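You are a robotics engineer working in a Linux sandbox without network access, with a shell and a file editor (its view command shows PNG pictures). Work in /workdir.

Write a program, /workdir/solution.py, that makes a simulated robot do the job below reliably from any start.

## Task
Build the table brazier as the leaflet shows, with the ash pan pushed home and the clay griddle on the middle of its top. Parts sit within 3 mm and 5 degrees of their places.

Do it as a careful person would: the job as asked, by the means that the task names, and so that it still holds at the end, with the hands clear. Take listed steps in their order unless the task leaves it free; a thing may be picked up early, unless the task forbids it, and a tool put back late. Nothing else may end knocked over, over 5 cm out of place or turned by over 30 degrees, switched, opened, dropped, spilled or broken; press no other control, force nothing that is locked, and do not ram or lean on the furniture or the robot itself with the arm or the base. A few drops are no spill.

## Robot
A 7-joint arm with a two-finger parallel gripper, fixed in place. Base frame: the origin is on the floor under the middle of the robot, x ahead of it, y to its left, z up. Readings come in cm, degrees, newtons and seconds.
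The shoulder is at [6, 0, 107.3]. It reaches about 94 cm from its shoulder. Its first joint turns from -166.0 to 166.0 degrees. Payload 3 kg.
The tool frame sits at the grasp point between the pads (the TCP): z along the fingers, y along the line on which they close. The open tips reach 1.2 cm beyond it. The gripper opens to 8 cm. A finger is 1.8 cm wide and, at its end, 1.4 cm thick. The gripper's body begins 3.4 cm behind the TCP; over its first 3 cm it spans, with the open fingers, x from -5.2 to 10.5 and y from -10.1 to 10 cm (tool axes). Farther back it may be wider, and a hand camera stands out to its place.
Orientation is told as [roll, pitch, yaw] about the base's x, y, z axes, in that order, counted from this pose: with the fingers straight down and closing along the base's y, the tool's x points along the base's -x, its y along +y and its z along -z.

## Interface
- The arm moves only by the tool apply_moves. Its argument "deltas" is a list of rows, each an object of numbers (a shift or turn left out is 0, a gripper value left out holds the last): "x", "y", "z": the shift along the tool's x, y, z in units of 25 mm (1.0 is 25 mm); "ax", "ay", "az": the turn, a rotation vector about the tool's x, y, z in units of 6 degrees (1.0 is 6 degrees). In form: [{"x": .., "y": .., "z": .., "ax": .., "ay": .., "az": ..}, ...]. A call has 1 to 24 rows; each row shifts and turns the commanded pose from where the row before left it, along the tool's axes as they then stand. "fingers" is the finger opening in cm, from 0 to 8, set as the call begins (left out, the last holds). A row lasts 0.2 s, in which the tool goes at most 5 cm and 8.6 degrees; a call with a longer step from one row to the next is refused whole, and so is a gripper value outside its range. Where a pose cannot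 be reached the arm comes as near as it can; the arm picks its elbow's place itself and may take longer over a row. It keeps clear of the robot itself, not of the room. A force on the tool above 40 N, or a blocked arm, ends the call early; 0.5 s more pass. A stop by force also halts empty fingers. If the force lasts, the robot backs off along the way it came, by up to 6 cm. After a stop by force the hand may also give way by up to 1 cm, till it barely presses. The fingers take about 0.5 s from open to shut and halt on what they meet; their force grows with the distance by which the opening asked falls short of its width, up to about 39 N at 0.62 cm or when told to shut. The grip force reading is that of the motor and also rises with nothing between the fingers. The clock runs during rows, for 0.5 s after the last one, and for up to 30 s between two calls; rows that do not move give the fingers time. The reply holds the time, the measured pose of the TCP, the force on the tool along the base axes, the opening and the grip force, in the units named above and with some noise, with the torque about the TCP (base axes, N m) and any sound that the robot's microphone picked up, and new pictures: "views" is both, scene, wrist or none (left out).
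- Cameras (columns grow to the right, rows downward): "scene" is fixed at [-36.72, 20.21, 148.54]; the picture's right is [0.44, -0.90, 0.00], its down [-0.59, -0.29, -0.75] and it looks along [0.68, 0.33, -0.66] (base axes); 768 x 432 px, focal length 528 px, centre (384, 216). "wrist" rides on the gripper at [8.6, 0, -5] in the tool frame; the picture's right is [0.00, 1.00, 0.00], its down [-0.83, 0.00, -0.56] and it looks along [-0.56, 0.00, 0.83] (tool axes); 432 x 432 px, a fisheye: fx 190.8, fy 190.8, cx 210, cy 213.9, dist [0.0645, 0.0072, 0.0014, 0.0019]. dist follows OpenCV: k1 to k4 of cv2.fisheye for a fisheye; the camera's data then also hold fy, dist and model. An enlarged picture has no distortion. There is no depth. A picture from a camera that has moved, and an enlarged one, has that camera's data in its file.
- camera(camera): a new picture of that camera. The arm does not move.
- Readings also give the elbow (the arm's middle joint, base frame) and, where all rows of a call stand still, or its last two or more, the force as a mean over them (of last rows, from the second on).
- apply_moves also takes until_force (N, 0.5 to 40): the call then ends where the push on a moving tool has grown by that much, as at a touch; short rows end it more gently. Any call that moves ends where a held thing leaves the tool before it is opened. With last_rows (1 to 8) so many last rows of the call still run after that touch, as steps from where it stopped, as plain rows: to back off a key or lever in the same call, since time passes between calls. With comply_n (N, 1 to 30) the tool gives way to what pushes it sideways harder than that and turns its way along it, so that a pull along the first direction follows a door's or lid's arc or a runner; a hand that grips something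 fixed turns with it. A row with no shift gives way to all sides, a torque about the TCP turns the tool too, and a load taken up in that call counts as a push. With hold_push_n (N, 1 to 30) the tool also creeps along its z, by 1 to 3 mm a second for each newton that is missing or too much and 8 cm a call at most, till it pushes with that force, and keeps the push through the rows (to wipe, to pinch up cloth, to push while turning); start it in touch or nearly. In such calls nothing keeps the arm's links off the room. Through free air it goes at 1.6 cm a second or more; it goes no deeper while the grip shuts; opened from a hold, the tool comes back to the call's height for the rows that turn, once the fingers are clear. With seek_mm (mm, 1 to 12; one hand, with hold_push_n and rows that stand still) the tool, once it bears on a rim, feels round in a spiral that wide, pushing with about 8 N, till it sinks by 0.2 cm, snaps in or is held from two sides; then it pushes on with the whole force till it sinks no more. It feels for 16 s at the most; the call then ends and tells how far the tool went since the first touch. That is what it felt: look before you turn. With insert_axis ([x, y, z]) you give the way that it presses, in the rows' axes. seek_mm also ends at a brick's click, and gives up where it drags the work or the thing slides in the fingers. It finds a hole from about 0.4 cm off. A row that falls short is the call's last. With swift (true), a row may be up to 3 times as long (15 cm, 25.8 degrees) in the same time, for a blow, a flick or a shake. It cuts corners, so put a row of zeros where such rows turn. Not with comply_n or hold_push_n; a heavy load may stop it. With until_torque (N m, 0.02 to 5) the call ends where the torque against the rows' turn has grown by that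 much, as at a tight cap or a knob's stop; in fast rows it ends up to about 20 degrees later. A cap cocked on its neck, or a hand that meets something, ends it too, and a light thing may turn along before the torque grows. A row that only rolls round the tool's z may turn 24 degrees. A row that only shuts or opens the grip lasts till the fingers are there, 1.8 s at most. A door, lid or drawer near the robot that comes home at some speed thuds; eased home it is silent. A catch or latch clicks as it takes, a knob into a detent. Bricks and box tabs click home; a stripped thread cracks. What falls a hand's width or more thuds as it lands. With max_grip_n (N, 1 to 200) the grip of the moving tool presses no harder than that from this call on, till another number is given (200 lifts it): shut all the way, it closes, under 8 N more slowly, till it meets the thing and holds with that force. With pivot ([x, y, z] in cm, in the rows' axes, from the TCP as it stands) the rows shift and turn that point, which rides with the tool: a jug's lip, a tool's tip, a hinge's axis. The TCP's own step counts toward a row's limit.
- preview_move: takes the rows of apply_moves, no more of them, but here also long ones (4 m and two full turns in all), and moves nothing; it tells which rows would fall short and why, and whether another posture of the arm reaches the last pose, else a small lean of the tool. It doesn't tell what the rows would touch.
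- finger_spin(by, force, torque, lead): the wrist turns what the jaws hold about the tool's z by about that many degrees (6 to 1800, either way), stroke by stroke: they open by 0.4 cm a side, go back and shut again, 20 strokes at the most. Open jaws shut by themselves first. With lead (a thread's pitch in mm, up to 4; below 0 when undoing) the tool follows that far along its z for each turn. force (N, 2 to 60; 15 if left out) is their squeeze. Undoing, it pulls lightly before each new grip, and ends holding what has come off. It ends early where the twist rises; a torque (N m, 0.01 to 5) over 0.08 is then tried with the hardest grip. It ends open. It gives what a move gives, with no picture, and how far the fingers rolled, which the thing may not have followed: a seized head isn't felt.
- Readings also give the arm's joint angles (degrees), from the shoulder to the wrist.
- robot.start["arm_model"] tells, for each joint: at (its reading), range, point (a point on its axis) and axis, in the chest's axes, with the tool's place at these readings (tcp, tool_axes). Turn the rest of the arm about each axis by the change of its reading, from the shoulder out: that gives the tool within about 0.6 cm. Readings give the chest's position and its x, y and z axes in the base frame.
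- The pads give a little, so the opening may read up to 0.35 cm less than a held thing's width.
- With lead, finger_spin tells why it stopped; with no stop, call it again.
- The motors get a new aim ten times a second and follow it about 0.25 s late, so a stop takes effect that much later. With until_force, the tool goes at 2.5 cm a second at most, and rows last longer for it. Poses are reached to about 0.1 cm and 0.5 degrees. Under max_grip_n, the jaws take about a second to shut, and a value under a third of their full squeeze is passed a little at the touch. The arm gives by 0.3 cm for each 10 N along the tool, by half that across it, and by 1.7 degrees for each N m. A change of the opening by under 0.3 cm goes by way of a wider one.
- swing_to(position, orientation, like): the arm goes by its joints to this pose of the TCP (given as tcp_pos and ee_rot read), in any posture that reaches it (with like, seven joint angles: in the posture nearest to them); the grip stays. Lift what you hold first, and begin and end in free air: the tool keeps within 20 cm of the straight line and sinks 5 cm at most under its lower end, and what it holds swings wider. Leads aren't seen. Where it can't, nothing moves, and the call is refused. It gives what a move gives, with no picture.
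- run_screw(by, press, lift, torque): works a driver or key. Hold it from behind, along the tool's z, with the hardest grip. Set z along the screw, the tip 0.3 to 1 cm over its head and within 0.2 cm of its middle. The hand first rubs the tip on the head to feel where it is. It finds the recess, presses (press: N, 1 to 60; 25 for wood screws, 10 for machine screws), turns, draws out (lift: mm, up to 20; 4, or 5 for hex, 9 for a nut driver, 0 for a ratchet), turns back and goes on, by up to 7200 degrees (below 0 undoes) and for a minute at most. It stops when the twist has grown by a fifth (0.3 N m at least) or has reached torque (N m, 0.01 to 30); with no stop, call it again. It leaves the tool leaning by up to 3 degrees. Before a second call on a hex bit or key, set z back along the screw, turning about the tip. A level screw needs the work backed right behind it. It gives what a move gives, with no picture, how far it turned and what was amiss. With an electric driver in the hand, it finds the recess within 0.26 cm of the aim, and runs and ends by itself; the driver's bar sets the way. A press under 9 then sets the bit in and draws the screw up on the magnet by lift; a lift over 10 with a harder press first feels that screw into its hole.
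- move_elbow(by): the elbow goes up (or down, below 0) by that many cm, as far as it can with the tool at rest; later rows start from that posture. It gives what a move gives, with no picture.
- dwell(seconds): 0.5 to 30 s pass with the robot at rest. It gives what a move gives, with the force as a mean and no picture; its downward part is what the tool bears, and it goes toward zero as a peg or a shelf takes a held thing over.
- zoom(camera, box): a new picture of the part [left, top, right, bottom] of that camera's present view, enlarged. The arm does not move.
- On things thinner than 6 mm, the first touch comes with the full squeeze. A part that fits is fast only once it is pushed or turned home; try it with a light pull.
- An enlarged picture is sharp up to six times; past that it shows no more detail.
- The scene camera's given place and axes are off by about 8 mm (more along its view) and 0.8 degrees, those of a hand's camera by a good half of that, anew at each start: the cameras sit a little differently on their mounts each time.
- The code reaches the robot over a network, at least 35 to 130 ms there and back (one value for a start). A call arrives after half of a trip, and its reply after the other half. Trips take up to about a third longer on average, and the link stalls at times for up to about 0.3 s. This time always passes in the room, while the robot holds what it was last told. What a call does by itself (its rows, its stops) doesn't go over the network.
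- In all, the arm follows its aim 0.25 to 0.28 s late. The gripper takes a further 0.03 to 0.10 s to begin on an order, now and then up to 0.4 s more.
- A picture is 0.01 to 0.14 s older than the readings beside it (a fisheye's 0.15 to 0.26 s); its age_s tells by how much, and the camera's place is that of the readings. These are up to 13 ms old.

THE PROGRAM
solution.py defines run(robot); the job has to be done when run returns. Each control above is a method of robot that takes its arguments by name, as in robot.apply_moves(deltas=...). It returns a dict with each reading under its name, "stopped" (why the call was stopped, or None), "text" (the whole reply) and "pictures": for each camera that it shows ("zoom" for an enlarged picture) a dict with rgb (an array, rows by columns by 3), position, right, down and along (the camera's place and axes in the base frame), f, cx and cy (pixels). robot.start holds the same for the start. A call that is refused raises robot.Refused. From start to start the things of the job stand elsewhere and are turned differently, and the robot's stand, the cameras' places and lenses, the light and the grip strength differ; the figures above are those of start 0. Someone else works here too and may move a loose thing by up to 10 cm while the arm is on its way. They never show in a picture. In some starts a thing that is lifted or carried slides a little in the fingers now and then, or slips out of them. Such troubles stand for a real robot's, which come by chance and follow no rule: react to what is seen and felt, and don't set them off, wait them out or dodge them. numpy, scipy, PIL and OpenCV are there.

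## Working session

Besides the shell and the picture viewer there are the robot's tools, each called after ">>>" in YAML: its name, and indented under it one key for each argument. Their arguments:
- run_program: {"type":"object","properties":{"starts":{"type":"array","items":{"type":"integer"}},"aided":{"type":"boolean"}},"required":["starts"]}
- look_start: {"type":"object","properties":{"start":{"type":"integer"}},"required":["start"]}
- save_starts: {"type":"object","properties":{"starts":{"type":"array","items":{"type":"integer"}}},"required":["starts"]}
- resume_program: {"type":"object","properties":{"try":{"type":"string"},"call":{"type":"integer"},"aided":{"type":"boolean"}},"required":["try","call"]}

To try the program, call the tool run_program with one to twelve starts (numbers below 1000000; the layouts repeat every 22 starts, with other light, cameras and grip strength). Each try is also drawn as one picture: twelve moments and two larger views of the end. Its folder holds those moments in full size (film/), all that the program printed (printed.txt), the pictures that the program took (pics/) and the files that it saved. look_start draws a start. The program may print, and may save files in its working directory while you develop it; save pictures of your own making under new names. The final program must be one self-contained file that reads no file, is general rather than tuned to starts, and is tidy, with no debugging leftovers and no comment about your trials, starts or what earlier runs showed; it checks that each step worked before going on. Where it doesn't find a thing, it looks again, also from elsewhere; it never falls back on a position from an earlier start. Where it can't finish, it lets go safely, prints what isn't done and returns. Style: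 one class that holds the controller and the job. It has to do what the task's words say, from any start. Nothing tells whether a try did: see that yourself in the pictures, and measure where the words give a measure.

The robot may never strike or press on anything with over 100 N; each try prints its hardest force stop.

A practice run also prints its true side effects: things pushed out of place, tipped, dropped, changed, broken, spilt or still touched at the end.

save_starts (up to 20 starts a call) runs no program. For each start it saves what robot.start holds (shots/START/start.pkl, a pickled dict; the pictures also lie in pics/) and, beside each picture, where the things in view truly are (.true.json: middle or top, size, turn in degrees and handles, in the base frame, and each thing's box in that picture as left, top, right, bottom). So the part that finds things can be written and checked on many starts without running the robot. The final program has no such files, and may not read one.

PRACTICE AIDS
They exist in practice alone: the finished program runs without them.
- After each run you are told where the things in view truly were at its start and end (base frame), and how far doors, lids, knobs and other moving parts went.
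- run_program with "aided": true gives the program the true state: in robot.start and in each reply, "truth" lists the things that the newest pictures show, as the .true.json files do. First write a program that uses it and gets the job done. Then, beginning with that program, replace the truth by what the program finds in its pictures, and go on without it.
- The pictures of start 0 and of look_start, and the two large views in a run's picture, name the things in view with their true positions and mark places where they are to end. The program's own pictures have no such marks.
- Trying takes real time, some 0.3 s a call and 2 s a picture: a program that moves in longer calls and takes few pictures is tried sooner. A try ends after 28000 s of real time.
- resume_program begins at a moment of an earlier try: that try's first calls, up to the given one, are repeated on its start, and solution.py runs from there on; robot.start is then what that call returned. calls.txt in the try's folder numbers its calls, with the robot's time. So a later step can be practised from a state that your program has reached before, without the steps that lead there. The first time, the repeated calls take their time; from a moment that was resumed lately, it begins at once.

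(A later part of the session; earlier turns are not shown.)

```bash
cd /workdir; sed -n 15,125p src/g_plan.py
```

```text
          "pot frame": shift(z=POST_TOP), "griddle": shift(z=POST_TOP + FRAME_HEIGHT)}
STEPS = [("pierced wall", WALL_PLACES["back"]), ("handle wall", WALL_PLACES["right"]),
         ("handle wall", WALL_PLACES["left"])] + list(PLACES.items())[1:]
ENTRIES = {"pierced wall": POST_TOP - FLOOR, "draught wall": POST_TOP - FLOOR, "handle wall": POST_TOP - FLOOR,
           "grate": POST_TOP - FLOOR - LEDGE, "pot frame": PIN_TOP - POST_TOP, "griddle": 0.0}
SYMMETRY = {"pierced wall": QUARTERS[::2], "draught wall": QUARTERS[::2], "handle wall": QUARTERS[:1],
            "ash pan": QUARTERS[:1], "grate": QUARTERS[::2], "pot frame": QUARTERS, "griddle": QUARTERS[::2]}


def pinch(x, y, floor, yaw, tilt, width, spare, cost=0.0, frame=np.eye(4)):
    """A grip whose finger tips end just above `floor`. At yaw 0 it closes along the part's y.

    The open hand comes to `pose`, from above or for the last `run_in` cm along its fingers. It then feels
    `feel` cm deeper, or goes through the poses of `scoop`, and shuts. Lifted, it holds the part in `carried`.
    The part hangs by `hang` on its way, and is let go `short` cm above its place.
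    """
    lean = np.radians(abs(tilt))
    height = floor + (TIP - PAD) * np.cos(lean) + 0.9 * np.sin(lean)
    pose = frame @ shift(x, y, height) @ turn(Z, yaw) @ DOWN @ turn(Y, tilt) @ shift(z=-PAD)
    play = (0.4, 0.06, 0.3, 0.15, 4, 0.3) if width < 0.5 else (0.4, 0.15, 0.4, 3, 6, 1.5)
    return Record(pose=pose, carried=pose, run_in=0, feel=0, scoop=[], hang=np.eye(4), short=0, width=width,
                  opening=width + spare, release=width + spare, cost=cost + abs(tilt) / 60, play=play)


def approach(grip, pose):
    """The tool poses by which the open hand comes to its grip on a part that has this pose."""
    goal = pose @ grip.pose
    near = goal @ shift(z=-grip.run_in) if grip.run_in else shift(z=2.5) @ goal
    return [shift(z=3.5) @ near, near, goal]


def roomy(grips, item):
    """Those of the grips in which the hand's body keeps clear of the part itself."""
    return [grip for grip in grips if clearance(blocks_at(grip.carried, HAND), blocks_at(np.eye(4), item.part.boxes)) > 0.3]


def by_the_handle(yaw, tilt):
    """A grip on the ends of a lying wall's handle.

    Lifted, the wall swings down till it meets the finger tips. Upright, its weight would turn it back,
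    so it is kept hanging aslant until the grooves hold its lower edge.
    """
    grip = pinch(0, 0, 0, yaw, tilt, 5.4, 1.4)
    grip.hang = turn(X, 13)
    tips = OUT_OF_WALL @ shift(z=max(0.55, 0.27 + 0.9 * np.sin(np.radians(abs(tilt))))) @ turn(Z, yaw) @ DOWN
    grip.pose, grip.carried = (tips @ turn(Y, angle) @ shift(z=-TIP) for angle in (tilt, -SWING * np.sign(yaw)))
    return grip


def scooping(grip, edge, span, upper, angle, opening):
    """The grip, made by putting one open finger under an edge and raising the wall by this angle about the far one."""
    def raised(degrees):
        return edge @ shift(z=-span) @ turn(X, -upper * degrees) @ shift(z=span) @ inverse(edge)

    last = raised(angle) @ grip.carried
    rises = np.linspace(0, max(angle - np.degrees(np.arcsin((opening / 2 - SHEET) / span)), 0), 4)
    track = np.array([carry(raised(rise), edge[:3, 3]) for rise in rises])
    scoop = [shift(*point - track[-1]) @ last for point in track] if angle else []
    start = shift(*-0.4 * upper * raised(angle)[:3, 1]) @ scoop[0] if angle else last
    return Record(**{**vars(grip), "pose": start, "scoop": scoop, "run_in": 2.4, "opening": opening,
                     "cost": grip.cost + angle / 120 + 0.3 * (opening < 2)})


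def by_the_rim(item):
    """Grips on the top and side edges of a fallen wall. Held by its side, it slides the last way down its grooves."""
    edges = [(shift(x, 0, WALL_HEIGHT), WALL_HEIGHT, (0, 25, -25), abs(x) / 12) for x in (0, 2.4, -2.4, 4.7, -4.7)]
    edges += [(shift(6.3 * side, 0, z) @ turn(Y, 90 * side), 12.6, (0, 25, -25, 50, -50), 0.6 + (8 - z) / 4)
              for side in (1, -1) for z in (7.8, 6, 4)]
    grips = []
    for edge, span, tilts, cost in edges:
        for grip in roomy([pinch(0, 0, -1.85, yaw, tilt, 0.2, 1.1, cost, edge) for yaw in (0, 180) for tilt in tilts], item):
            if span > WALL_HEIGHT:
                grip.short = PIN_TOP + 0.4 - FLOOR - lowest(blocks_at(grip.carried, hand_boxes(1.3)[len(HAND):]))
            grips += [scooping(grip, edge, span, np.sign(item.pose[2, 1]), angle, opening) for angle, opening in SCOOPS
                      if grip.short < 7.6 and (angle < 20 or not grip.short or lies_flat(item))]
    return grips


def by_the_notch(item):
    """Grips from the notch to the top edge of a draught wall that lies flat."""
    flat = shift(z=6) @ turn(X, -90 * np.sign(item.pose[2, 1]))
    grips = [pinch(x, 0, 0.35, yaw, 0, 6.0, 1.4, abs(x) / 8, flat) for x in (0, 2.5, -2.5) for yaw in (0, 180)]
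    return [Record(**{**vars(grip), "feel": 0.8}) for grip in grips]


def grips_for(item):
    """The ways to hold a part as it rests."""
    if item.kind.endswith("wall"):
        grips = by_the_rim(item) if item.fallen else []
        if item.kind == "handle wall" and lies(item) and item.pose[2, 1] > 0.5:
            grips += [by_the_handle(yaw, tilt) for yaw in (90, -90) for tilt in range(-32, 33, 8)]
        elif not item.fallen:
            depths = (1.85,) if item.kind == "handle wall" else (3.5, 2.5, 1.7)
            grips += roomy([pinch(0, 0, WALL_HEIGHT - depth, yaw, tilt, 0.2, 1.1, (3.5 - depth) / 2)
                            for depth in depths for yaw in (0, 180) for tilt in range(-30, 31, 10)], item)
        return grips
    if item.kind == "ash pan":
        return [pinch(0, -1.6, 0.45, yaw, tilt, 1.3, 2.0) for yaw in (90, -90) for tilt in range(-42, 43, 7)]
    if item.kind == "grate":
        return [pinch(0, 0, 1.5, yaw, tilt, 2.6 if yaw % 180 else 0.96, 2.0, 0.2 * (yaw % 180 > 0))
                for yaw in (0, 90, 180, 270) for tilt in (0, -5, 5, -15, 15, -25, 25, -35, 35, -45, 45)]
    if item.kind == "pot frame":
        return [pinch(6.5, 0, 0.5, yaw, tilt, 2.36, 1.8, frame=quarter)
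                for quarter in QUARTERS for yaw in (90, -90) for tilt in (-15, 0, 15)]
    return [pinch(7.68, 0, 1.45, yaw, tilt, 0.85, 1.8, frame=half)
            for half in QUARTERS[::2] for yaw in (90, -90) for tilt in (-15, 0, 15)]


def presses_for(item, away, facing):
    """Tool poses in which the shut fingers bear on a part, to slide it. `away` points from the robot."""
    if item.kind == "handle wall" and item.pose[2, 1] > 0:
```

```bash
cd /workdir; cat src/i_look* src/j_plan*
```

```text
    # ------------------------------------------------------------ looking

    def view_of(self, picture, name):
        seat = shift(*picture["position"])
        seat[:3, :3] = Rotation.from_matrix(np.c_[picture["right"], picture["down"], picture["along"]]).as_matrix()
        if name == "wrist":
            self.bias = inverse(self.reading()) @ seat @ inverse(CAMERA_MOUNT)
        boxes = hand_boxes(self.reply["grip_width"])
        return Record(rgb=cv2.GaussianBlur(picture["rgb"].astype(np.float32), (0, 0), 0.7), name=name, seat=seat,
                      f=picture["f"], cx=picture["cx"], cy=picture["cy"], dist=picture.get("dist"),
                      cone=np.cos(np.radians(61)), camera=seat @ self.lenses[name],
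                      hand=(self.tool(), np.delete(boxes, [3, 4], 0) if name == "wrist" else boxes))

    def enlarge(self, view, points):
        """An enlargement round these points, as a list of one view or none."""
        local = carry(inverse(view.camera), points)
        pixels = project(view, local)
        pixels = pixels[in_picture(view, local, pixels, 0)]
        if len(pixels) < 2:
            return []
        size = np.array(view.rgb.shape[1::-1])
        half = np.clip(np.ptp(pixels, axis=0).max() / 2 + 10, 36, 160)
        centre = np.clip((pixels.min(0) + pixels.max(0)) / 2, half, size - half)
        box = [int(value) for value in np.r_[centre - half, centre + half]]
        return [self.view_of(self.robot.zoom(camera=view.name, box=box)["pictures"]["zoom"], view.name)]

    def look(self, *targets):
        """The hand camera's view, and an enlargement of each set of points."""
        self.rest(views="wrist")
        view = self.view_of(self.reply["pictures"]["wrist"], "wrist")
        return [view] + [close for points in targets for close in self.enlarge(view, points)]

    def stance(self, target, distance, azimuth, elevation):
        """The tool pose from which the hand camera sees a point well clear of the fingers."""
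        bearing = heading(target - self.arm.points[0]) + azimuth
        return (shift(*target) @ turn(Z, bearing) @ turn(Y, elevation - 65) @ DOWN @ turn(Y, -25)
                @ shift(z=-distance) @ turn(Y, 25) @ shift(*-CAMERA_MOUNT[:3, 3]))

    def look_round(self, target, stances, *targets):
        """Views of a point from those of the stances that the arm can take."""
        views = []
        for stance in stances:
            pose = self.stance(target, *stance)
            if self.ease([[pose]], 8, blocks_of(self.others()))[0] > 0.7:
                self.travel(pose)
                views += self.look(*targets)
        return views

    def find_base(self):
        scene = self.robot.start["pictures"]["scene"]
        aim = scene["position"] + np.multiply(scene["along"], (TABLE_GUESS - scene["position"][2]) / scene["along"][2])
        shoulder = shift(*self.arm.points[0])
        for swing, radius in ((0, 50), (-25, 55), (25, 45), (-55, 50), (55, 50)):
            self.travel(shoulder @ turn(Z, heading(aim - shoulder[:3, 3]) + swing) @ shift(radius, 0, 5) @ DOWN, fingers=8.0)
            views = self.look()
            base = search(views, "base", np.r_[self.tool()[:2, 3], TABLE_GUESS], 28, [])
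            if base and base.score > SURE["base"]:
                return base, views
        raise RuntimeError("the base is nowhere to be seen")

    def calibrate(self):
        """Measures the base, and with it how the cameras sit. Gives the views that it took."""
        self.base, views = self.find_base()
        base = self.base
        leaflet = thing("leaflet", base.pose @ LEAFLET)
        self.things = [base, leaflet]
        stances = ((23, 80, 62), (22, 0, 85), (26, 0, 48), (23, -80, 62))
        views += self.look_round(carry(base.pose, (0, 0, 7)), stances, points_of(base))
        base.pose, lens = fit(views[1:], base.part, base.pose, (2, 2, 2, 0, 0, 10), ROUGH + FINE, [],
                              lens_freedom=(0.5, 0.5, 0.5, 1, 1, 1))
        self.lenses["wrist"] = lens
        for view in views:
            view.camera = view.seat @ lens
        if support(views[1:], base.part, base.pose, [])[0] < SURE["base"]:
            raise RuntimeError("the base could not be measured")
        self.table = table_edge([view for view in views[1:] if view.dist is not None], base, screens_of([base]))
        leaflet.pose, _ = fit(views, leaflet.part, base.pose @ LEAFLET, (2, 2, 0.1, 3, 0.1, 3), (2.5, 2) + ROUGH,
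                              screens_of([base]))
        return views

    def missing(self):
        kinds = list(KIT)
        for kind in self.done + [item.kind for item in self.things]:
            if kind in kinds:
                kinds.remove(kind)
        return kinds

    def spot(self, views, centre, radius, strictness):
        """Adds those of the missing parts that the views show."""
        wide = [view for view in views if view.dist is not None]
        for kind in self.missing():
            item = search(wide, kind, centre, radius, self.others())
            if item and item.score > strictness * convincing(item):
                self.things.append(item)

    def survey(self, views):
        """Looks over the table until the whole kit is found."""
        rounds = ((((20, 2), (30, -45, 75)), ((32, 8), (34, 0, 60)), ((20, 4), (31, 45, 68))),
                  (((-20, 3), (32, 0, 75)), ((18, -3), (26, 0, 88)), ((36, 0), (30, -30, 72)), ((22, 12), (30, 20, 65))),
                  (((-22, 8), (28, 40, 65)), ((0, 12), (27, -60, 75)), ((20, -4), (27, -70, 60)), ((38, 0), (28, 40, 65))))
        for spots, strictness in zip(rounds, (1, 0.9, 0.7)):
            if self.missing():
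                for (x, y), stance in spots:
                    views = views + self.look_round(carry(self.base.pose, (x, y, 0)), [stance])
                self.spot(views, carry(self.base.pose, (10, 3, 0)), 45, strictness)

    def viewpoint(self, item, tried):
        """The stance that shows most of an item, and from a side that was not yet tried."""
        target, points = middle(item), points_of(item)[::7]
        options = [self.stance(target, distance, azimuth, elevation) for distance in (20, 26)
                   for azimuth in range(-90, 91, 30) for elevation in (45, 60, 75)]
        merits = np.minimum(self.ease([[pose] for pose in options], 8, blocks_of(self.others())), 1.4)
        for n, pose in enumerate(options):
            eye = carry(pose, CAMERA_MOUNT[:3, 3])
            seen = 1 - hidden(points, eye, screens_of(self.others(item))).mean()
            fresh = min([np.linalg.norm(unit(eye - target) - unit(old - target)) for old in tried] + [0.6])
            merits[n] += 3 * seen + 3 * fresh - np.linalg.norm(eye - target) / 20 - 9 * (merits[n] < 0.6)
        return options[int(np.argmax(merits))]

    def remeasure(self, item, views, radius=0):
        """Corrects an item's pose from fresh views, searching this far round it too. Tells whether it was found."""
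        others = self.others(item)
        screens, guesses = screens_of(others), [item]
        if item.kind == "grate" and not item.placed:
            guesses += [thing(item.kind, item.pose @ slot, item.fallen) for slot in NEXT_SLOTS[1:]]
        if radius:
            guesses += filter(None, [search(views, item.kind, np.r_[middle(item)[:2], self.level()], radius, others)])
        fits = [settled(views, guess, ROUGH[2:] + FINE[3:], screens) for guess in guesses]
        fits[0] = rocked(views, fits[0], screens)
        found = max(fits, key=lambda fitted: fitted.score + 0.04 * (fitted is fits[0]))
        found.placed = item.placed and found is fits[0]
        latest = settled([view for view in views if np.array_equal(view.seat, views[-1].seat)], found, (), screens)
        sure = min(convincing(found), 0.35 if found.placed else 1)
        if found.score < sure or latest.count > 40 and latest.score < 0.8 * sure:
            return False
        become(item, found)
        return True

    def locate(self, item, place):
        """Looks at an item and corrects its pose. Gives the views.

        What has fallen, or was put on the base and seems out of place, is looked at from a second side.
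        """
        views, tried = [], []
        for _ in range(4):
            before = middle(item)
            self.travel(self.viewpoint(item, tried))
            views += self.look(points_of(item))
            tried.append(views[-1].camera[:3, 3])
            if item.placed:
                self.follow_base(views)
            if item.fallen and len(tried) < 2:
                continue
            if not self.remeasure(item, views, 0 if item.placed and len(tried) < 2 else 14):
                views = views[-2:]
            elif np.linalg.norm(middle(item) - before) > 4:
                tried = []
            elif len(tried) > 1 or not item.placed or self.offset(item, place) > 1.5 or self.at_home(item, place):
                return views
        self.dropped = item
        raise RuntimeError(f"the {item.kind} is not where it was")

    def find_again(self):
        """Looks round for the item that has fallen or is lost, however it may lie now, and at what it may have moved."""
        item, self.dropped = self.dropped, None
        self.things, views = self.others(item), []
        centre = np.r_[middle(item)[:2], self.level()]
        for stances, radius in zip(SEARCH_STANCES, (14, 24)):
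            views += self.look_round(centre + 5 * Z, stances)
            self.follow_base(views)
            others = self.others()
            found = [search(views, item.kind, centre, radius, others), search_fallen(views, item.kind, centre, radius, others)]
            for place in (place for kind, place in STEPS[len(self.done):][:2] if kind == item.kind):
                guess = thing(item.kind, self.base.pose @ place @ shift(y=-PAN_SHORT * (item.kind == "ash pan")))
                guess.placed = True
                found.append(settled(views, guess, ROUGH[1:] + FINE[3:], screens_of(others)))
                found[-1].placed = True
            found = [fitted for fitted in found if fitted and lowest(blocks_of([fitted])) > self.level() - 1]
            best = max(found, key=lambda fitted: fitted.score - 0.05 * fitted.fallen, default=None)
            if best and best.score > convincing(best) + 0.1 * (radius < 20):
                self.things.append(best)
                break
        for other in self.others(self.base, best):
            if np.linalg.norm(middle(other) - centre) < 24 and other.kind in KIT:
                self.remeasure(other, views)

    def from_afar(self, item):
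        """The fixed camera's view of an item, trued up on the base, as a list of one view or none."""
        base = self.base
        whole = self.view_of(self.robot.start["pictures"]["scene"], "scene")
        points = np.r_[points_of(item), points_of(base)]
        views = self.enlarge(whole, np.r_[points + 2 * Z, points - 2 * Z])
        screens = screens_of(self.things, base)
        grid = sorted(product(np.arange(-2, 2.1, 0.5), repeat=2), key=np.linalg.norm)
        for view in views:
            for pitch, yaw in grid:
                view.camera = view.seat @ self.lenses["scene"] @ turn(X, pitch) @ turn(Y, yaw)
                view.camera = view.camera @ fit([view], base.part, base.pose, np.zeros(6), ROUGH[1:] + FINE[4:], screens,
                                                lens_freedom=(0.5, 0.5, 1, 1, 1, 0.7))[1]
                share, count = support([view], base.part, base.pose, screens)
                if share > 0.5 and count > 60:
                    self.lenses["scene"] = inverse(view.seat) @ view.camera
                    return [view]
        return []

    def follow_base(self, views):
        """Corrects the pose of the base, and of all that is built on it."""
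        base, screens = self.base, screens_of(self.things, self.base)
        latest = [view for view in views if view.dist is not None][-1:]
        pose, _ = fit(views, base.part, base.pose, (0.3, 0.3, 0.03, 0, 0, 1), ROUGH[3:] + FINE[3:], screens)
        share, count = support(latest, base.part, pose, screens)
        if share < 0.4 and count > 150:
            rough = [fit(latest, base.part, base.pose @ shift(x, y), FLAT, (2.5, 2) + ROUGH + FINE[4:], screens)[0]
                     for x, y in product(np.arange(-9, 10, 3), repeat=2)]
            shares = [support(latest, base.part, guess, screens)[0] for guess in rough]
            if max(shares) > max(share + 0.15, 0.45):
                pose = rough[np.argmax(shares)]
        moved = pose @ inverse(base.pose)
        for item in self.things:
            if item.placed or item is base:
                item.pose = moved @ item.pose

    def sight(self, over_base=True):
        """Measures how the held item sits in the fingers, and the base in the same pictures."""
        item, tool = self.held, self.tool()
        posts = points_of(self.base)[self.base.part.points[:, 2] > POST_TOP - 0.2]
        views = self.look(np.r_[points_of(item), posts]) if over_base else self.look()
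        tool = self.tool()
        item.pose = tool @ item.in_hand
        if over_base:
            self.follow_base(views)
            views += self.from_afar(item)
        item.pose = in_fingers(views, item, tool @ shift(z=PAD), screens_of(self.things, item))
        item.in_hand = inverse(tool) @ item.pose
        return views

    # ------------------------------------------------------------ planning

    def holds(self, item, poses, grips):
        """For each pose of an item and each grip, how well the hand comes to it. What was tried before counts less."""
        chains = [[pose @ last for last in grip.scoop[-1:]] + approach(grip, pose) for pose in poses for grip in grips]
        merits = self.ease(chains, [grip.opening for grip in grips] * len(poses), blocks_of(self.others(item)))
        for attempt in self.attempts:
            merits -= 0.55 * np.array([np.abs((chain[-1] - attempt) * (5, 5, 5, 1)).max() < 0.8 for chain in chains])
        tall = blocks_of([other for other in self.others(item) if other.kind != "rack"])
        for n, (pose, grip) in enumerate(product(poses, grips)):
            if merits[n] > 0 and grip.scoop:
                raised = blocks_at(pose @ grip.scoop[-1] @ inverse(grip.carried), item.part.boxes)
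                merits[n] = min(merits[n], 1 + 3 * clearance(raised, tall))
        return merits.reshape(len(poses), len(grips))

    def fittings(self, item, places):
        """The grips on an item, each with one of these places and how well it brings the item there."""
        grips = [Record(**vars(grip), place=place @ twin)
                 for grip in grips_for(item) for place in places for twin in SYMMETRY[item.kind]]
        chains = np.array([[pose @ grip.carried for pose in way_home(item.kind, self.base.pose @ grip.place, grip.short)]
                           for grip in grips])
        _, firsts, alike = np.unique(chains.round(3), axis=0, return_index=True, return_inverse=True)
        merits = self.ease(chains[firsts], [grips[n].release for n in firsts], blocks_of(self.others(item)))
        for grip, merit in zip(grips, merits[alike.ravel()]):
            grip.merit = merit
        return grips

    def best_grip(self, item, grips, need):
        """The best of these grips among those that reach the item where it is, or None."""
        ranked = [(min(merit, grip.merit) + (merit + grip.merit) / 10 - grip.cost
                   - gap(item.pose, self.base.pose @ grip.place)[1] / 900, grip)
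                  for grip, merit in zip(grips, self.holds(item, [item.pose], grips)[0]) if merit > need]
        return max(ranked, key=lambda option: option[0])[1] if ranked else None

    def borne(self, item, pose):
        """Would the table, or the rack or the base if the item rests on that, bear it in this pose?"""
        centre = carry(pose @ inverse(item.pose), middle(item))
        if lowest(blocks_at(pose, item.part.boxes)) > self.level() + 0.6:
            if self.on_base(item):
                return np.abs(carry(inverse(self.base.pose), centre)[:2]).max() < 6
            return any(np.all(np.abs(carry(inverse(rack.pose), centre)[:2]) < (5.8, 4.6 if lies_flat(item) else 9))
                       for rack in self.things if rack.kind == "rack")
        return (cv2.pointPolygonTest(self.ground, tuple(centre[:2]), True) > 3
                or item.fallen and abs(carry(inverse(self.base.pose), centre)[0]) < 42
                and 2 < carry(inverse(self.table.pose), centre)[1] < 12)

    def free(self, item, poses, margin):
        """Those of the poses in which an item is borne and clear of all else."""
        obstacles = blocks_of(self.others(item))
        return [pose for pose in poses
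                if self.borne(item, pose) and clearance(blocks_at(pose, item.part.boxes), obstacles) > margin]

    def slide_for(self, item, grips, need, leans):
        """The shortest slide that brings an item within reach of one of the grips: a press and a shift, or None."""
        obstacles = blocks_of(self.others(item))
        if leans:
            ways, steps = [sign * unit(np.cross(item.pose[:3, 1], Z)) for sign in (1, -1)], np.arange(2, 5.1, 0.5)
            presses = [shove for way in ways for shove in shoves_for(item, way)]
        else:
            ways, steps = [self.base.pose[:3, :3] @ turn(Z, angle)[:3, 0] for angle in range(0, 360, 15)], np.arange(2, 27, 2)
            presses = presses_for(item, outward(self.arm, item.pose), heading(self.base.pose[:3, 0]))
        for press, merit in zip(presses, self.holds(item, [np.eye(4)], presses)[0]):
            press.merit = min(merit, 1) - press.cost if merit > need else -9
        presses = sorted((press for press in presses if press.merit > -9), key=lambda press: -press.merit)[:80]
        margin, best = min(0.8, clearance(blocks_of([item]), obstacles)) - 0.2, (-9, None)
        grips = list({grip.pose.tobytes(): grip for grip in grips}.values())
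        costs = np.array([grip.cost for grip in grips]) - min(grip.cost for grip in grips)
        for length in steps if presses else ():
            poses = [shift(*length * way) @ item.pose for way in ways]
            kept = [bool(self.free(item, [pose], margin - 0.2 * leans)) for pose in poses]
            ways, poses = list(compress(ways, kept)), list(compress(poses, kept))
            if not ways or best[0] > 1.2 - length / 20:
                break
            merits = self.holds(item, poses, grips)
            merits = np.where(merits > need, np.minimum(merits, 1.2) - costs / 2, -9).max(1)
            for n in np.argsort(-merits)[:4]:
                if merits[n] - length / 20 > best[0] + 0.01:
                    fitting = [press for press in presses if press.way is None or press.way is ways[n]]
                    chains = [[shift(*part * length * ways[n]) @ press.pose for part in (1, 0.66, 0.33)] for press in fitting]
                    usable = np.flatnonzero(self.ease(chains, 0, obstacles) > need)
                    if len(usable):
                        best = merits[n] - length / 20, (fitting[usable[0]], length * ways[n])
        return best[1]

    def resting_places(self, item):
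        """Poses in which an item can be put down: a wall flat on the rack, all else on the table."""
        if item.kind.endswith("wall"):
            flat = shift(z=RACK_TOP + SHEET + 0.05) @ turn(X, 90 * np.sign(item.pose[2, 1])) @ shift(z=-WALL_HEIGHT / 2)
            return self.free(item, [rack.pose @ shift(x, y) @ turn(Z, yaw) @ flat for rack in self.things if rack.kind == "rack"
                                    for x in (0, 2.8, -2.8, 5.5, -5.5) for y in (0, 4.4, -4.4) for yaw in range(0, 360, 45)], 0)
        rest = RESTS[item.kind][0][0]
        return self.free(item, [self.base.pose @ shift(x, y) @ turn(Z, yaw) @ rest for x in range(-40, 51, 3)
                                for y in range(-20, 31, 3) for yaw in range(0, 360, 30)], 1.2)

    def stopover_for(self, item, grips, need):
        """A grip and a pose at which to put an item down, so that one of these grips reaches it; or None."""
        firsts = by_the_notch(item) if item.kind.endswith("wall") else grips_for(item)
        firsts = [grip for grip, merit in zip(firsts, self.holds(item, [item.pose], firsts)[0]) if merit > need]
        poses = self.resting_places(item) if firsts else []
        poses.sort(key=lambda pose: np.linalg.norm(pose[:2, 3] - item.pose[:2, 3]) + gap(pose, item.pose)[1] / 20)
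        best = None
        for batch in (poses[n:n + 30] for n in range(0, len(poses), 30)):
            for pose, later in zip(batch, self.holds(item, batch, grips).max(1)):
                if later > (best[0] if best else need):
                    merits = self.holds(item, [pose], firsts)[0]
                    n = np.argmax(np.minimum(merits, 1) - [grip.cost / 2 for grip in firsts] - 9 * (merits < need))
                    if min(later, merits[n]) > (best[0] if best else need):
                        best = min(later, merits[n]), firsts[n], pose
            if best and best[0] > 0.9:
                break
        return best and best[1:]
```

```bash
cd /workdir; cat src/k_handle* src/l_job*; cat work/debug.py work/make.py work/xdrop2.py
```

```text
    # ------------------------------------------------------------ handling

    def come_to(self, item, grip, views):
        """Brings the hand above its place at an item, and looks once more. Gives the rest of the way."""
        self.travel(approach(grip, item.pose)[0], fingers=float(grip.opening))
        if not self.remeasure(item, views + self.look(points_of(item))):
            raise RuntimeError(f"the {item.kind} is no longer where it was")
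        self.attempts.append(item.pose @ grip.pose)
        return approach(grip, item.pose)[1:]

    def take(self, item, grip, views):
        """Grips an item and lifts it clear."""
        near, goal = self.come_to(item, grip, views)
        if not (self.glide(near, until_force=6) and self.step(goal[:3, 3] - self.tool()[:3, 3], 0.4, until_force=5)):
            raise RuntimeError(f"the hand met something on the way to the {item.kind}")
        if grip.feel:
            self.glide(goal @ shift(z=grip.feel), 0.1, until_force=3)
        if grip.scoop:
            goal, self.dropped = item.pose @ grip.scoop[-1], item
            self.send(paced([self.tool()] + [item.pose @ pose for pose in grip.scoop], 0.3, 3), until_force=10)
            for opening in np.arange(grip.opening - 1.2, 0.6, -1.2):
                self.rest(fingers=float(opening))
        self.rest(4, fingers=0.0)
        if not max(0.3 * grip.width, grip.width - 0.5) < self.reply["grip_width"] < grip.width + 0.3:
            raise RuntimeError(f"the fingers did not get the {item.kind}")
        off = inverse(goal) @ self.tool()
        kept = np.r_[off[:3, 3], rotation_vector(off)] * (1, 0, 1, 0, 1, 0)
        height = ENTRIES[item.kind] + 1.2 if self.on_base(item) else 6 if gap(grip.hang, np.eye(4))[1] > 1 else 3
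        unsure = item.fallen or grip.width > 0.5
        become(item, thing(item.kind, item.pose))
        self.held, self.dropped, item.grip, item.source = item, None, grip, self.tool()
        item.in_hand = inverse(grip.carried @ nudge(kept))
        if not self.step(height * Z, 0.5, until_force=15):
            raise RuntimeError(f"the {item.kind} did not come free")
        if unsure:
            self.sight(over_base=False)

    def on_base(self, item):
        return np.abs(carry(inverse(self.base.pose), middle(item))[:2]).max() < 7.5

    def servo(self, pose, tolerance=0.045):
        """Brings the held item to a pose, correcting until its lowest points are there."""
        item = self.held
        points = item.part.points[item.part.points[:, 2] < item.part.points[:, 2].min() + 0.05]
        slack = tolerance * np.array([3 if item.kind.endswith("wall") else 1, 1, 3])
        for attempt in range(7):
            error = (carry(inverse(pose) @ item.pose, points) - points).mean(0)
            if gap(pose, item.pose)[1] > 0.35 + 0.05 * attempt:
                self.glide(pose @ inverse(item.in_hand), 0.4, until_force=6)
            elif np.any(np.abs(error) > slack):
                self.step(-pose[:3, :3] @ np.where(np.abs(error) > 0.2, error, 0.65 * error), 0.4, until_force=6)
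            else:
                break

    def enter(self, place):
        """Brings the held item's lower edge in between the posts or over the pins, feeling for the way."""
        item = self.held
        aslant = gap(item.grip.hang, np.eye(4))[1] > 1
        for number, offset in enumerate(trials(item.kind)):
            if number < 2 or number % 3 == 0:
                self.sight()
            mouth = shift(z=ENTRIES[item.kind]) @ self.base.pose @ place
            self.servo(shift(z=0.4) @ mouth @ offset @ item.grip.hang)
            self.step(-(0.8 if aslant else 1.05) * Z, 0.08, until_force=3)
            for force in (4, 6, 8) if aslant and item.pose[2, 3] < mouth[2, 3] - 0.2 else ():
                upright = shift(*item.pose[:3, 3] - mouth[:3, 3] - 0.3 * Z) @ mouth
                if self.send([pose @ inverse(item.in_hand) for pose in between(item.pose, upright, 0.1, 1.5)], until_force=force):
                    break
            depth = 1.4 if item.kind.endswith("wall") else 0.42
            for _ in range(2):
                if 0.42 < mouth[2, 3] - item.pose[2, 3] < depth:
                    if not self.step((mouth[2, 3] - depth - 0.2 - item.pose[2, 3]) * Z, 0.15, until_force=4):
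                        self.rest(4, comply_n=1.5)
            if mouth[2, 3] - item.pose[2, 3] > depth:
                return
            self.step(max(mouth[2, 3] + 0.45 - item.pose[2, 3], 0.8) * Z)
        raise RuntimeError(f"the {item.kind} does not go in")

    def sink(self, level):
        """Lowers the held item till it rests. Tells whether it does so at about this height."""
        item, stalls = self.held, 0
        while stalls < 3:
            above = item.pose[2, 3] - level
            if above > 0.7 and not self.step(-(above - 0.45) * Z, 0.4, until_force=6):
                self.rest(4, comply_n=1.5)
            elif not self.step(-(item.pose[2, 3] - level + 0.5) * Z, 0.1, until_force=4) and item.pose[2, 3] < level + 0.35:
                return True
            stalls += item.pose[2, 3] - level > above - 0.4 or item.pose[2, 3] < level
        return False

    def let_go(self):
        item, self.held = self.held, None
        self.rest(3, fingers=float(item.grip.release))
        back = self.tool() @ shift(z=-(2.2 if item.grip.short else 0.8))
        self.send([back] + between(back, shift(z=5) @ back, 1.5, 6), until_force=10)

    def fit_in(self, place):
        """Brings the held item to its place on the base and lets go."""
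        item = self.held
        self.travel(way_home(item.kind, self.base.pose @ place)[0] @ item.grip.hang @ inverse(item.in_hand))
        if item.kind == "ash pan":
            self.sight()
            outside, _, inside = way_home(item.kind, self.base.pose @ place)
            self.servo(outside, 0.06)
            if not self.step(inside[:3, 3] - outside[:3, 3], 0.3, until_force=5):
                raise RuntimeError("the ash pan does not go through the notch")
            place = place @ shift(y=-PAN_SHORT)
        elif item.kind == "griddle":
            self.sight()
            self.servo(shift(z=0.5) @ self.base.pose @ place)
        else:
            self.enter(place)
        level = (self.base.pose @ place)[2, 3]
        if item.grip.short:
            self.step((level + item.grip.short - item.pose[2, 3]) * Z, 0.3, until_force=5)
        rests = not item.grip.short and self.sink(level)
        if not rests and not item.kind.endswith("wall"):
            raise RuntimeError(f"the {item.kind} does not come to rest where it should")
        self.let_go()
        if rests:
            item.pose, item.placed = self.base.pose @ place, True
        else:
            self.dropped = item

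    def put_down(self, pose):
        """Sets the held item down on the table or on the rack."""
        item = self.held
        self.travel(shift(z=3) @ pose @ inverse(item.in_hand))
        self.sink(pose[2, 3])
        self.let_go()
        become(item, thing(item.kind, pose, item.kind.endswith("wall")))

    def put_back(self):
        """Lowers the held item where it was taken, or else where it is, till it touches, and lets go."""
        item = self.held
        try:
            if self.on_base(item):
                self.step(max(self.level() + PIN_TOP + 0.5 - item.pose[2, 3], 0) * Z, 0.5, until_force=15)
            self.travel(shift(z=4) @ item.source)
        except RuntimeError as mishap:
            print(mishap)
        if self.held:
            self.step((self.level() - lowest(blocks_of([item])) - 0.3) * Z, 0.3, until_force=4)
            self.let_go()
            self.dropped = item

    def push_home(self, pan):
        """Pushes the ash pan in with the shut fingers until it stops."""
        home = self.base.pose @ PLACES[pan.kind]
        short = -carry(inverse(home), pan.pose[:3, 3])[1]
        chains = [[shift(z=z) @ home @ shift(y=-y) @ push for y, z in ((short + 1, 3), (short + 1, 0), (0, 0))]
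                  for push in pushes()]
        above, start, end = chains[np.argmax(self.ease(chains, 0, blocks_of(self.others(pan))))]
        self.travel(above, fingers=0.0)
        if not self.glide(start, 0.8, until_force=6):
            raise RuntimeError("the hand met something on the way to the ash pan's knob")
        for _ in range(4):
            short = (end - self.tool())[:3, 3] @ home[:3, 1]
            if short < 0.9 or self.step(home[:3, 1] * (short - 0.8), 0.3, until_force=6):
                self.step(home[:3, 1] * 1.3, 0.08, until_force=4)
                break
        pan.pose = home @ shift(y=min(0, (self.tool() - end)[:3, 3] @ home[:3, 1]))
        self.step(-2 * home[:3, 1] + Z)

    def slide(self, item, press, offset, views):
        """Slides an item with the shut fingers, bearing on it or pushing it from the side."""
        _, goal = self.come_to(item, Record(**{**vars(press), "pose": inverse(item.pose) @ press.pose}), views)
        if not self.glide(shift(z=0.6 * (press.way is None)) @ goal, 0.8, until_force=5):
            raise RuntimeError(f"the hand met something on the way to the {item.kind}")
        if press.way is not None:
            self.step(0.6 * press.way, 0.3, until_force=6)
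        elif self.step(-(1.1 + 2.5 * item.fallen) * Z, 0.1, until_force=4) or self.tool()[2, 3] > goal[2, 3] + 0.4:
            raise RuntimeError(f"the fingers did not come to bear on the {item.kind}")
        else:
            self.step(-0.55 * Z, 0.1)
        start = self.tool()
        self.step(offset, 0.4, until_force=15 if press.way is None else 6)
        item.pose = shift(*(self.tool()[:2, 3] - start[:2, 3])) @ item.pose
        if press.way is not None:
            self.step(-0.7 * press.way)
        self.step(4 * Z, 1.0, until_force=10)

    # ------------------------------------------------------------ the job

    def offset(self, item, place):
        """How far an item is from a place; sixteen degrees count for a centimetre."""
        goals = [thing(item.kind, self.base.pose @ place @ twin) for twin in SYMMETRY[item.kind]]
        return min(max(np.linalg.norm(middle(item) - middle(goal)), gap(goal.pose, item.pose)[1] / 16) for goal in goals)

    def at_home(self, item, place):
        return self.offset(item, place) < TOLERANCES.get(item.kind, 0.3)

    def slides(self, item):
        """The ways in which an item may be slid: pushed lengthwise as it leans (True) or borne on (False)."""
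        if not item.kind.endswith("wall"):
            return [False] * (item.kind == "grate" and not self.on_base(item))
        handle_up = item.kind == "handle wall" and item.pose[2, 1] > 0.9
        return [True] * bool(item.fallen and abs(item.pose[2, 1]) < 0.985 and not handle_up) + [False] * bool(lies_flat(item))

    def advance(self, item, place, views):
        """Takes an item to its place, or else to where it can be taken from."""
        if item.kind == "ash pan" and item.placed:
            return self.push_home(item)
        goals = [place]
        if item.kind == "handle wall" and lies(item) and place is WALL_PLACES["right"]:
            goals.append(WALL_PLACES["left"])
        options = [self.fittings(item, [goal]) for goal in goals]
        for need, sideways in ((0.7, False), (0.3, False), (0.3, True), (0.1, True))[item.fallen:]:
            usable = [[grip for grip in grips if grip.merit > need and (sideways or not grip.short)] for grips in options]
            for grips in filter(None, usable):
                grip = self.best_grip(item, grips, need)
                if grip:
                    self.take(item, grip, views)
                    return self.fit_in(grip.place)
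            grips = sum(usable, [])
            for leans in self.slides(item) if grips else ():
                slide = self.slide_for(item, grips, need, leans)
                if slide:
                    return self.slide(item, *slide, views)
            stopover = grips and item.kind not in ("pierced wall", "handle wall") and self.stopover_for(item, grips, need)
            if stopover:
                self.take(item, stopover[0], views)
                return self.put_down(stopover[1])
        raise RuntimeError(f"the hand cannot get at the {item.kind}")

    def choose(self, kind):
        """The item of this kind to work on next: one that is begun, else the one that is easiest to take."""
        def waiting():
            return [item for item in self.things if item.kind == kind]

        def trouble(item):
            grips = grips_for(item)
            return 2 * lies(item) - 4 * item.placed - min(self.holds(item, [item.pose], grips).max(), 1)

        if not waiting():
            self.survey([])
        return min(waiting(), key=trouble, default=None)

    def recover(self):
        """Frees the hand after a mishap."""
        if self.held:
            self.put_back()
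        else:
            self.step(4 * Z, 0.8, until_force=10, fingers=min(8.0, self.reply["grip_width"] + 1.5))

    def install(self, kind, place):
        """Works until a part of this kind is seen to sit in its place. Tells whether it does."""
        upset = False
        for _ in range(14):
            try:
                if upset:
                    upset = False
                    self.recover()
                if self.dropped:
                    self.find_again()
                item = self.choose(kind)
                if item is None:
                    print(f"the {kind} is nowhere to be seen")
                    break
                views = self.locate(item, place)
                if self.at_home(item, place):
                    self.base.part, self.things = joined(self.base.part, item.part, place), self.others(item)
                    self.done.append(kind)
                    return True
                self.advance(item, place, views)
            except (RuntimeError, self.robot.Refused) as mishap:
                print(mishap)
                upset = True
        return False

    def build(self):
        self.survey(self.calibrate())
        self.ground = footprint(self.things)
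        while len(self.done) < len(STEPS) and self.install(*STEPS[len(self.done)]):
            pass
        if self.held:
            self.put_back()
        if len(self.done) < len(STEPS):
            print("Not done:", ", ".join(kind for kind, _ in STEPS[len(self.done):]))


def run(robot):
    Builder(robot).build()


# ================================================================ development only
import pickle, time, traceback, os, warnings; warnings.simplefilter("ignore", UserWarning)
_LOG = open('log.txt', 'w'); _N = [0]; _CALLS = [0]; _B = [None]
def _log(*a): print(*a, file=_LOG, flush=True)
def _rel(P, ref=None):
    if ref is None: ref = _B[0].base.pose if _B[0].base else np.eye(4)
    D = inverse(ref) @ P
    return '(%.2f %.2f %.2f | %.1f %.1f %.1f)' % (*D[:3, 3], *Rotation.from_matrix(D[:3, :3]).as_euler('xyz', degrees=True))
def _overlay(v, things):
    im = np.clip(v.rgb[..., ::-1], 0, 255).astype(np.uint8).copy()
    im = cv2.resize(im, None, fx=1.5, fy=1.5, interpolation=cv2.INTER_CUBIC)
    for o in things:
        m = match(v, v.camera, o.part, o.pose, screens_of(things, o), 0.1)
        if m is None: continue
        hit = (m.clear > 0.12) & (np.abs(m.offsets) < np.maximum(1.1, 0.06 * m.scale))
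        for p, h in zip(m.pixels, hit): cv2.circle(im, tuple(np.round(((p + .5) * 1.5 - .5) * 8).astype(int)), 8, (0, 255, 0) if h else (255, 0, 255), -1, cv2.LINE_AA, 3)
    return im
def _save(label, views, things):
    ims = [_overlay(v, things) for v in views[-6:]]
    if not ims: return
    h = max(i.shape[0] for i in ims)
    _N[0] += 1; name = 'd%03d_%s' % (_N[0], label.replace(' ', '_'))
    cv2.imwrite(name + '.jpg', np.hstack([np.pad(i, ((0, h - i.shape[0]), (0, 0), (0, 0))) for i in ims]))
    pickle.dump(([dict(vars(v), rgb=np.round(v.rgb).astype(np.uint8)) for v in views], _state(_B[0])), open(name + '.pkl', 'wb'))
    return name
def _state(b):
    return dict(lenses=b.lenses, bias=b.bias, things=[{k: (vars(v) if isinstance(v, Record) else v) for k, v in vars(t).items() if k != 'part'} for t in b.things],
                held=[t is b.held for t in b.things], dropped=[t is b.dropped for t in b.things], rest={k: v for k, v in vars(b).items() if k not in ('robot', 'reply', 'arm', 'bias', 'lenses', 'things', 'base', 'held', 'dropped', 'scene', 'calibrate', 'survey', 'table', '_truth') and not callable(v)}, table=b.table.pose)
class _Robot:
    def __init__(s, r): s.r = r; s.start = r.start; s.Refused = r.Refused
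    def __getattr__(s, n):
        def f(**k):
            r = getattr(s.r, n)(**k); _CALLS[0] += 1
            if n not in ('zoom', 'camera', 'preview_move'):
                T = shift(*r['tcp_pos']); T[:3, :3] = Rotation.from_euler('xyz', r['ee_rot'], degrees=True).as_matrix()
                _log('   #%d t%.1f %s%s %s' % (_CALLS[0], r['t'], n[:5], len(k.get('deltas', '')), {a: (round(v, 2) if isinstance(v, float) else v) for a, v in k.items() if a != 'deltas'}), _rel(T), 'F', r.get('mean force', r['ft_force']), 'T', r['wrist_torque'], 'w', r['grip_width'], r['grasp_force'],
                     'q', np.round(r['joint angles']).astype(int).tolist() if len(k.get('deltas', '')) > 6 else '', r['stopped'] or '',
                     ' '.join(l for l in r['text'].split('\n') if any(w in l for w in ('reach', 'sound', 'heard', 'thud', 'click', 'short'))))
            if r.get('truth'): _B[0]._truth = r['truth']
            return r
        return f
def _truth_of(kind):
    return [(t['centre'], t['yaw'], t['tilt']) for t in getattr(_B[0], '_truth', []) if kind in t['name']]
def _err(it):
    T = _truth_of(it.kind)
    if not T: return ''
    c, yaw, tilt = min(T, key=lambda t: np.linalg.norm(middle(it) - t[0]))
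    return 'err %s tilt %.0f/%d' % ((middle(it) - c).round(1), slant(it.pose[:3, 2]), tilt)
def _wrap(name, before=None, after=None):
    f = getattr(Builder, name, None)
    if f is None: return
    def g(self, *a, **k):
        ctx = before(self, *a, **k) if before else None
        try: r = f(self, *a, **k)
        except RuntimeError as e:
            if not getattr(e, 'told', 0): _log('RAISE in', name, e); e.told = 1
            raise
        if after: after(self, ctx, r, *a, **k)
        return r
    setattr(Builder, name, g)
_VIEWS = [[]]
_wrap('look', after=lambda s, c, r, *a, **k: _VIEWS.__setitem__(0, r))
_wrap('calibrate', after=lambda s, c, r: _log('CAL', _rel(s.base.pose, np.eye(4)), 'lens', _rel(s.lenses['wrist'], np.eye(4)), 'table', _rel(s.table.pose)))
_wrap('spot', after=lambda s, c, r, views, *a: _log('SPOT', _save('spot', [v for v in views if v.dist is not None], s.things), 'missing', s.missing(), *['\n     %s %.2f %s' % (t.kind, getattr(t, 'score', 0), _rel(t.pose)) for t in s.things]))
_wrap('remeasure', before=lambda s, it, v, *a, **k: it.pose, after=lambda s, c, r, it, v, *a, **k: _log('REMEASURE', it.kind, r, _rel(it.pose), 'change', _rel(it.pose, c), _err(it), _save('re_' + it.kind, v, s.things)))
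def _sight(s, c, r, *a, **k):
    it = s.held
    _log('SIGHT', it.kind, 'base', _rel(s.base.pose, c[1]), 'item', _rel(it.pose), 'from grip', _rel(it.in_hand @ it.grip.carried, np.eye(4)), ['%.2f/%d' % support([v], it.part, it.pose, screens_of(s.things, it), True) for v in r], _err(it), _save('sight_' + it.kind, r, s.things))
_wrap('sight', before=lambda s, *a, **k: (s.held.in_hand, s.base.pose), after=_sight)
_wrap('follow_base', before=lambda s, *a: s.base.pose, after=lambda s, c, r, v: _log('   BASE', _rel(s.base.pose, c), '%.2f/%d' % support(v, s.base.part, s.base.pose, screens_of(s.things, s.base))))
_wrap('slide', before=lambda s, it, press, off, *a: _log('SLIDE', it.kind, _rel(press.pose @ DOWN), (off @ s.base.pose[:3, :3]).round(1), 'shove' * (press.way is not None)))
_ALL = [[]]
_wrap('look_round', after=lambda s, c, r, *a, **k: _ALL[0].extend(r))
def _again(s):
    _log('AGAIN call', _CALLS[0]); pickle.dump(_state(s), open('state%d.pkl' % _CALLS[0], 'wb')); _ALL[0] = []; return s.dropped
_wrap('find_again', before=_again, after=lambda s, c, r: _log('FOUND', *['%s %.2f %s fallen %s placed %s %s' % (t.kind, t.score, _rel(t.pose), t.fallen, t.placed, _err(t)) for t in s.things[-1:] if t.kind == c.kind and hasattr(t, 'score')], _save('again', _ALL[0], s.things)))
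_wrap('glide', after=lambda s, c, r, *a, **k: _log('      @', _rel(s.held.pose)) if s.held else None)
_wrap('route', after=lambda s, c, r, *a: _log('   route %.1f %d' % (r[0], len(r[1]))) if r[0] < -0.2 else None)
_wrap('take', before=lambda s, it, grip, *a: _log('TAKE', it.kind, _rel(grip.carried @ DOWN, np.eye(4)), 'open', grip.opening, 'scoop %.0f short %.1f' % (gap(grip.pose, grip.carried)[1], grip.short)))
def _install(s, it, *a, **k):
    _log('INSTALL', getattr(it, 'kind', it), 'call', _CALLS[0], 'cpu %.0f' % time.process_time()); pickle.dump(_state(s), open('state%d.pkl' % _CALLS[0], 'wb'))
_wrap('install', before=_install)
def _round(s, *a, **k):
    _log('ROUND call', _CALLS[0]); pickle.dump(_state(s), open('state%d.pkl' % _CALLS[0], 'wb'))
_wrap('choose', before=_round)
for _n in ('push_home', 'put_down', 'travel', 'enter', 'sink', 'let_go', 'locate', 'advance'): _wrap(_n)
_print = print
def print(*a, **k):
    if k or a[0].__class__ is str and a[0].startswith(('calls', 'Not done')): _print(*a, **k)
    else: _log('PRINT', *a)
def run(robot):
    b = _B[0] = Builder(_Robot(robot)); t0 = time.time()
    try:
        if RESUME:
            import base64
            st = pickle.loads(base64.b64decode(RESUME[1])); _CALLS[0] = RESUME[0] + 1
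            b.lenses, b.bias = st['lenses'], st['bias']; vars(b).update(st['rest']); b.arm = Record(**st['arm'])
            b.things = [Record(part=(FALLEN if t.get('fallen') else SHAPES)[t['kind']], **{k: (Record(**v) if isinstance(v, dict) else v) for k, v in t.items()}) for t in st['things']]
            for t in b.things: t.fallen = getattr(t, 'fallen', False)
            b.dropped = next((t for t, d in zip(b.things, st.get('dropped', [hasattr(t, 'origin') for t in b.things])) if d), None)
            b.base = b.things[0]; b.table.pose = st.get('table', b.base.pose @ shift(y=-18.9))
            for t in b.things: t.pose[:3, :3] = Rotation.from_matrix(t.pose[:3, :3]).as_matrix()
            if 'done' not in st['rest']:
                n = sum(t.placed for t in b.things); b.things = [t for t in b.things if not t.placed]; b.done = [k for k, _ in STEPS[:n]]
            for k, p in STEPS[:len(b.done)]: b.base.part = joined(b.base.part, SHAPES[k], p)
            b.calibrate = lambda *a: []
            b.robot.start = dict(b.robot.start, pictures=robot.camera(camera='scene')['pictures'])
        EXPERIMENT(b)
    except Exception:
        traceback.print_exc(file=_LOG); _print(traceback.format_exc()[-100:])
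    print('calls', _CALLS[0], 't', b.reply['t'], 'real %.0f cpu %.0f' % (time.time() - t0, time.process_time()))
def EXPERIMENT(b): b.build()
RESUME = None
import sys,glob,pickle,base64
src=''.join(open(f).read() for f in sorted(glob.glob('/workdir/src/*.py')))
a=sys.argv[1:]
if 'final' not in a:
    src+=open('/workdir/work/debug.py').read()
    for x in a:
        if x.endswith('.py'): src+=open(x).read()
        if ':' in x:
            run,call=x.split(':')
            st=pickle.load(open(f'/workdir/runs/{run}/state{call}.pkl','rb'))
            from dev import load
            st['arm']=vars(load('a','e')['arm_from'](pickle.load(open('/workdir/shots/0/start.pkl','rb'))))
            src=src.replace('self.arm = arm_from(robot.start)','self.arm = None')
            src+=f'RESUME=({call},{base64.b64encode(pickle.dumps(st))!r})\n'
open('/workdir/solution.py','w').write(src)
compile(src,'s','exec');print(len(src.split('\n')),'lines')
class _Stop(BaseException): pass
def EXPERIMENT(b):
    rng = np.random.default_rng(int(abs(hash(tuple(np.round(b.reply['ft_force'] + b.reply['tcp_pos'], 2)))) % 2 ** 31))
    step = rng.choice(len(DROP_P), p=DROP_P); send = b.send; state = []
    def dropping(poses, **options):
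        it = b.held
        if it and not state and len(b.done) == step and len(poses) > 6 and options.get('until_force') in (None, 5) and gap(poses[-1], b.tool())[0] > 8:
            k = int(rng.integers(1, min(8, len(poses) - 2))) if rng.random() < 0.6 else int(rng.integers(1, len(poses) - 1))
            send(poses[:k]); _log('DROP', it.kind, k, 'of', len(poses), _rel(it.pose)); state.append(1); b.held = None
            send(poses[k:k + 2], fingers=it.grip.width + (0.5 if it.grip.width < 1 else 0.9)); b.dropped = it
            raise RuntimeError('forced drop')
        return send(poses, **options)
    b.send = dropping
    install = b.install
    def inst(*a):
        r = install(*a)
        if len(b.done) > step and state: _print('recovered', STEPS[step][0], step); raise _Stop
        return r
    b.install = inst
    try: b.build()
    except _Stop: pass
DROP_P = (0.35, 0.15, 0.25, 0.25)
```

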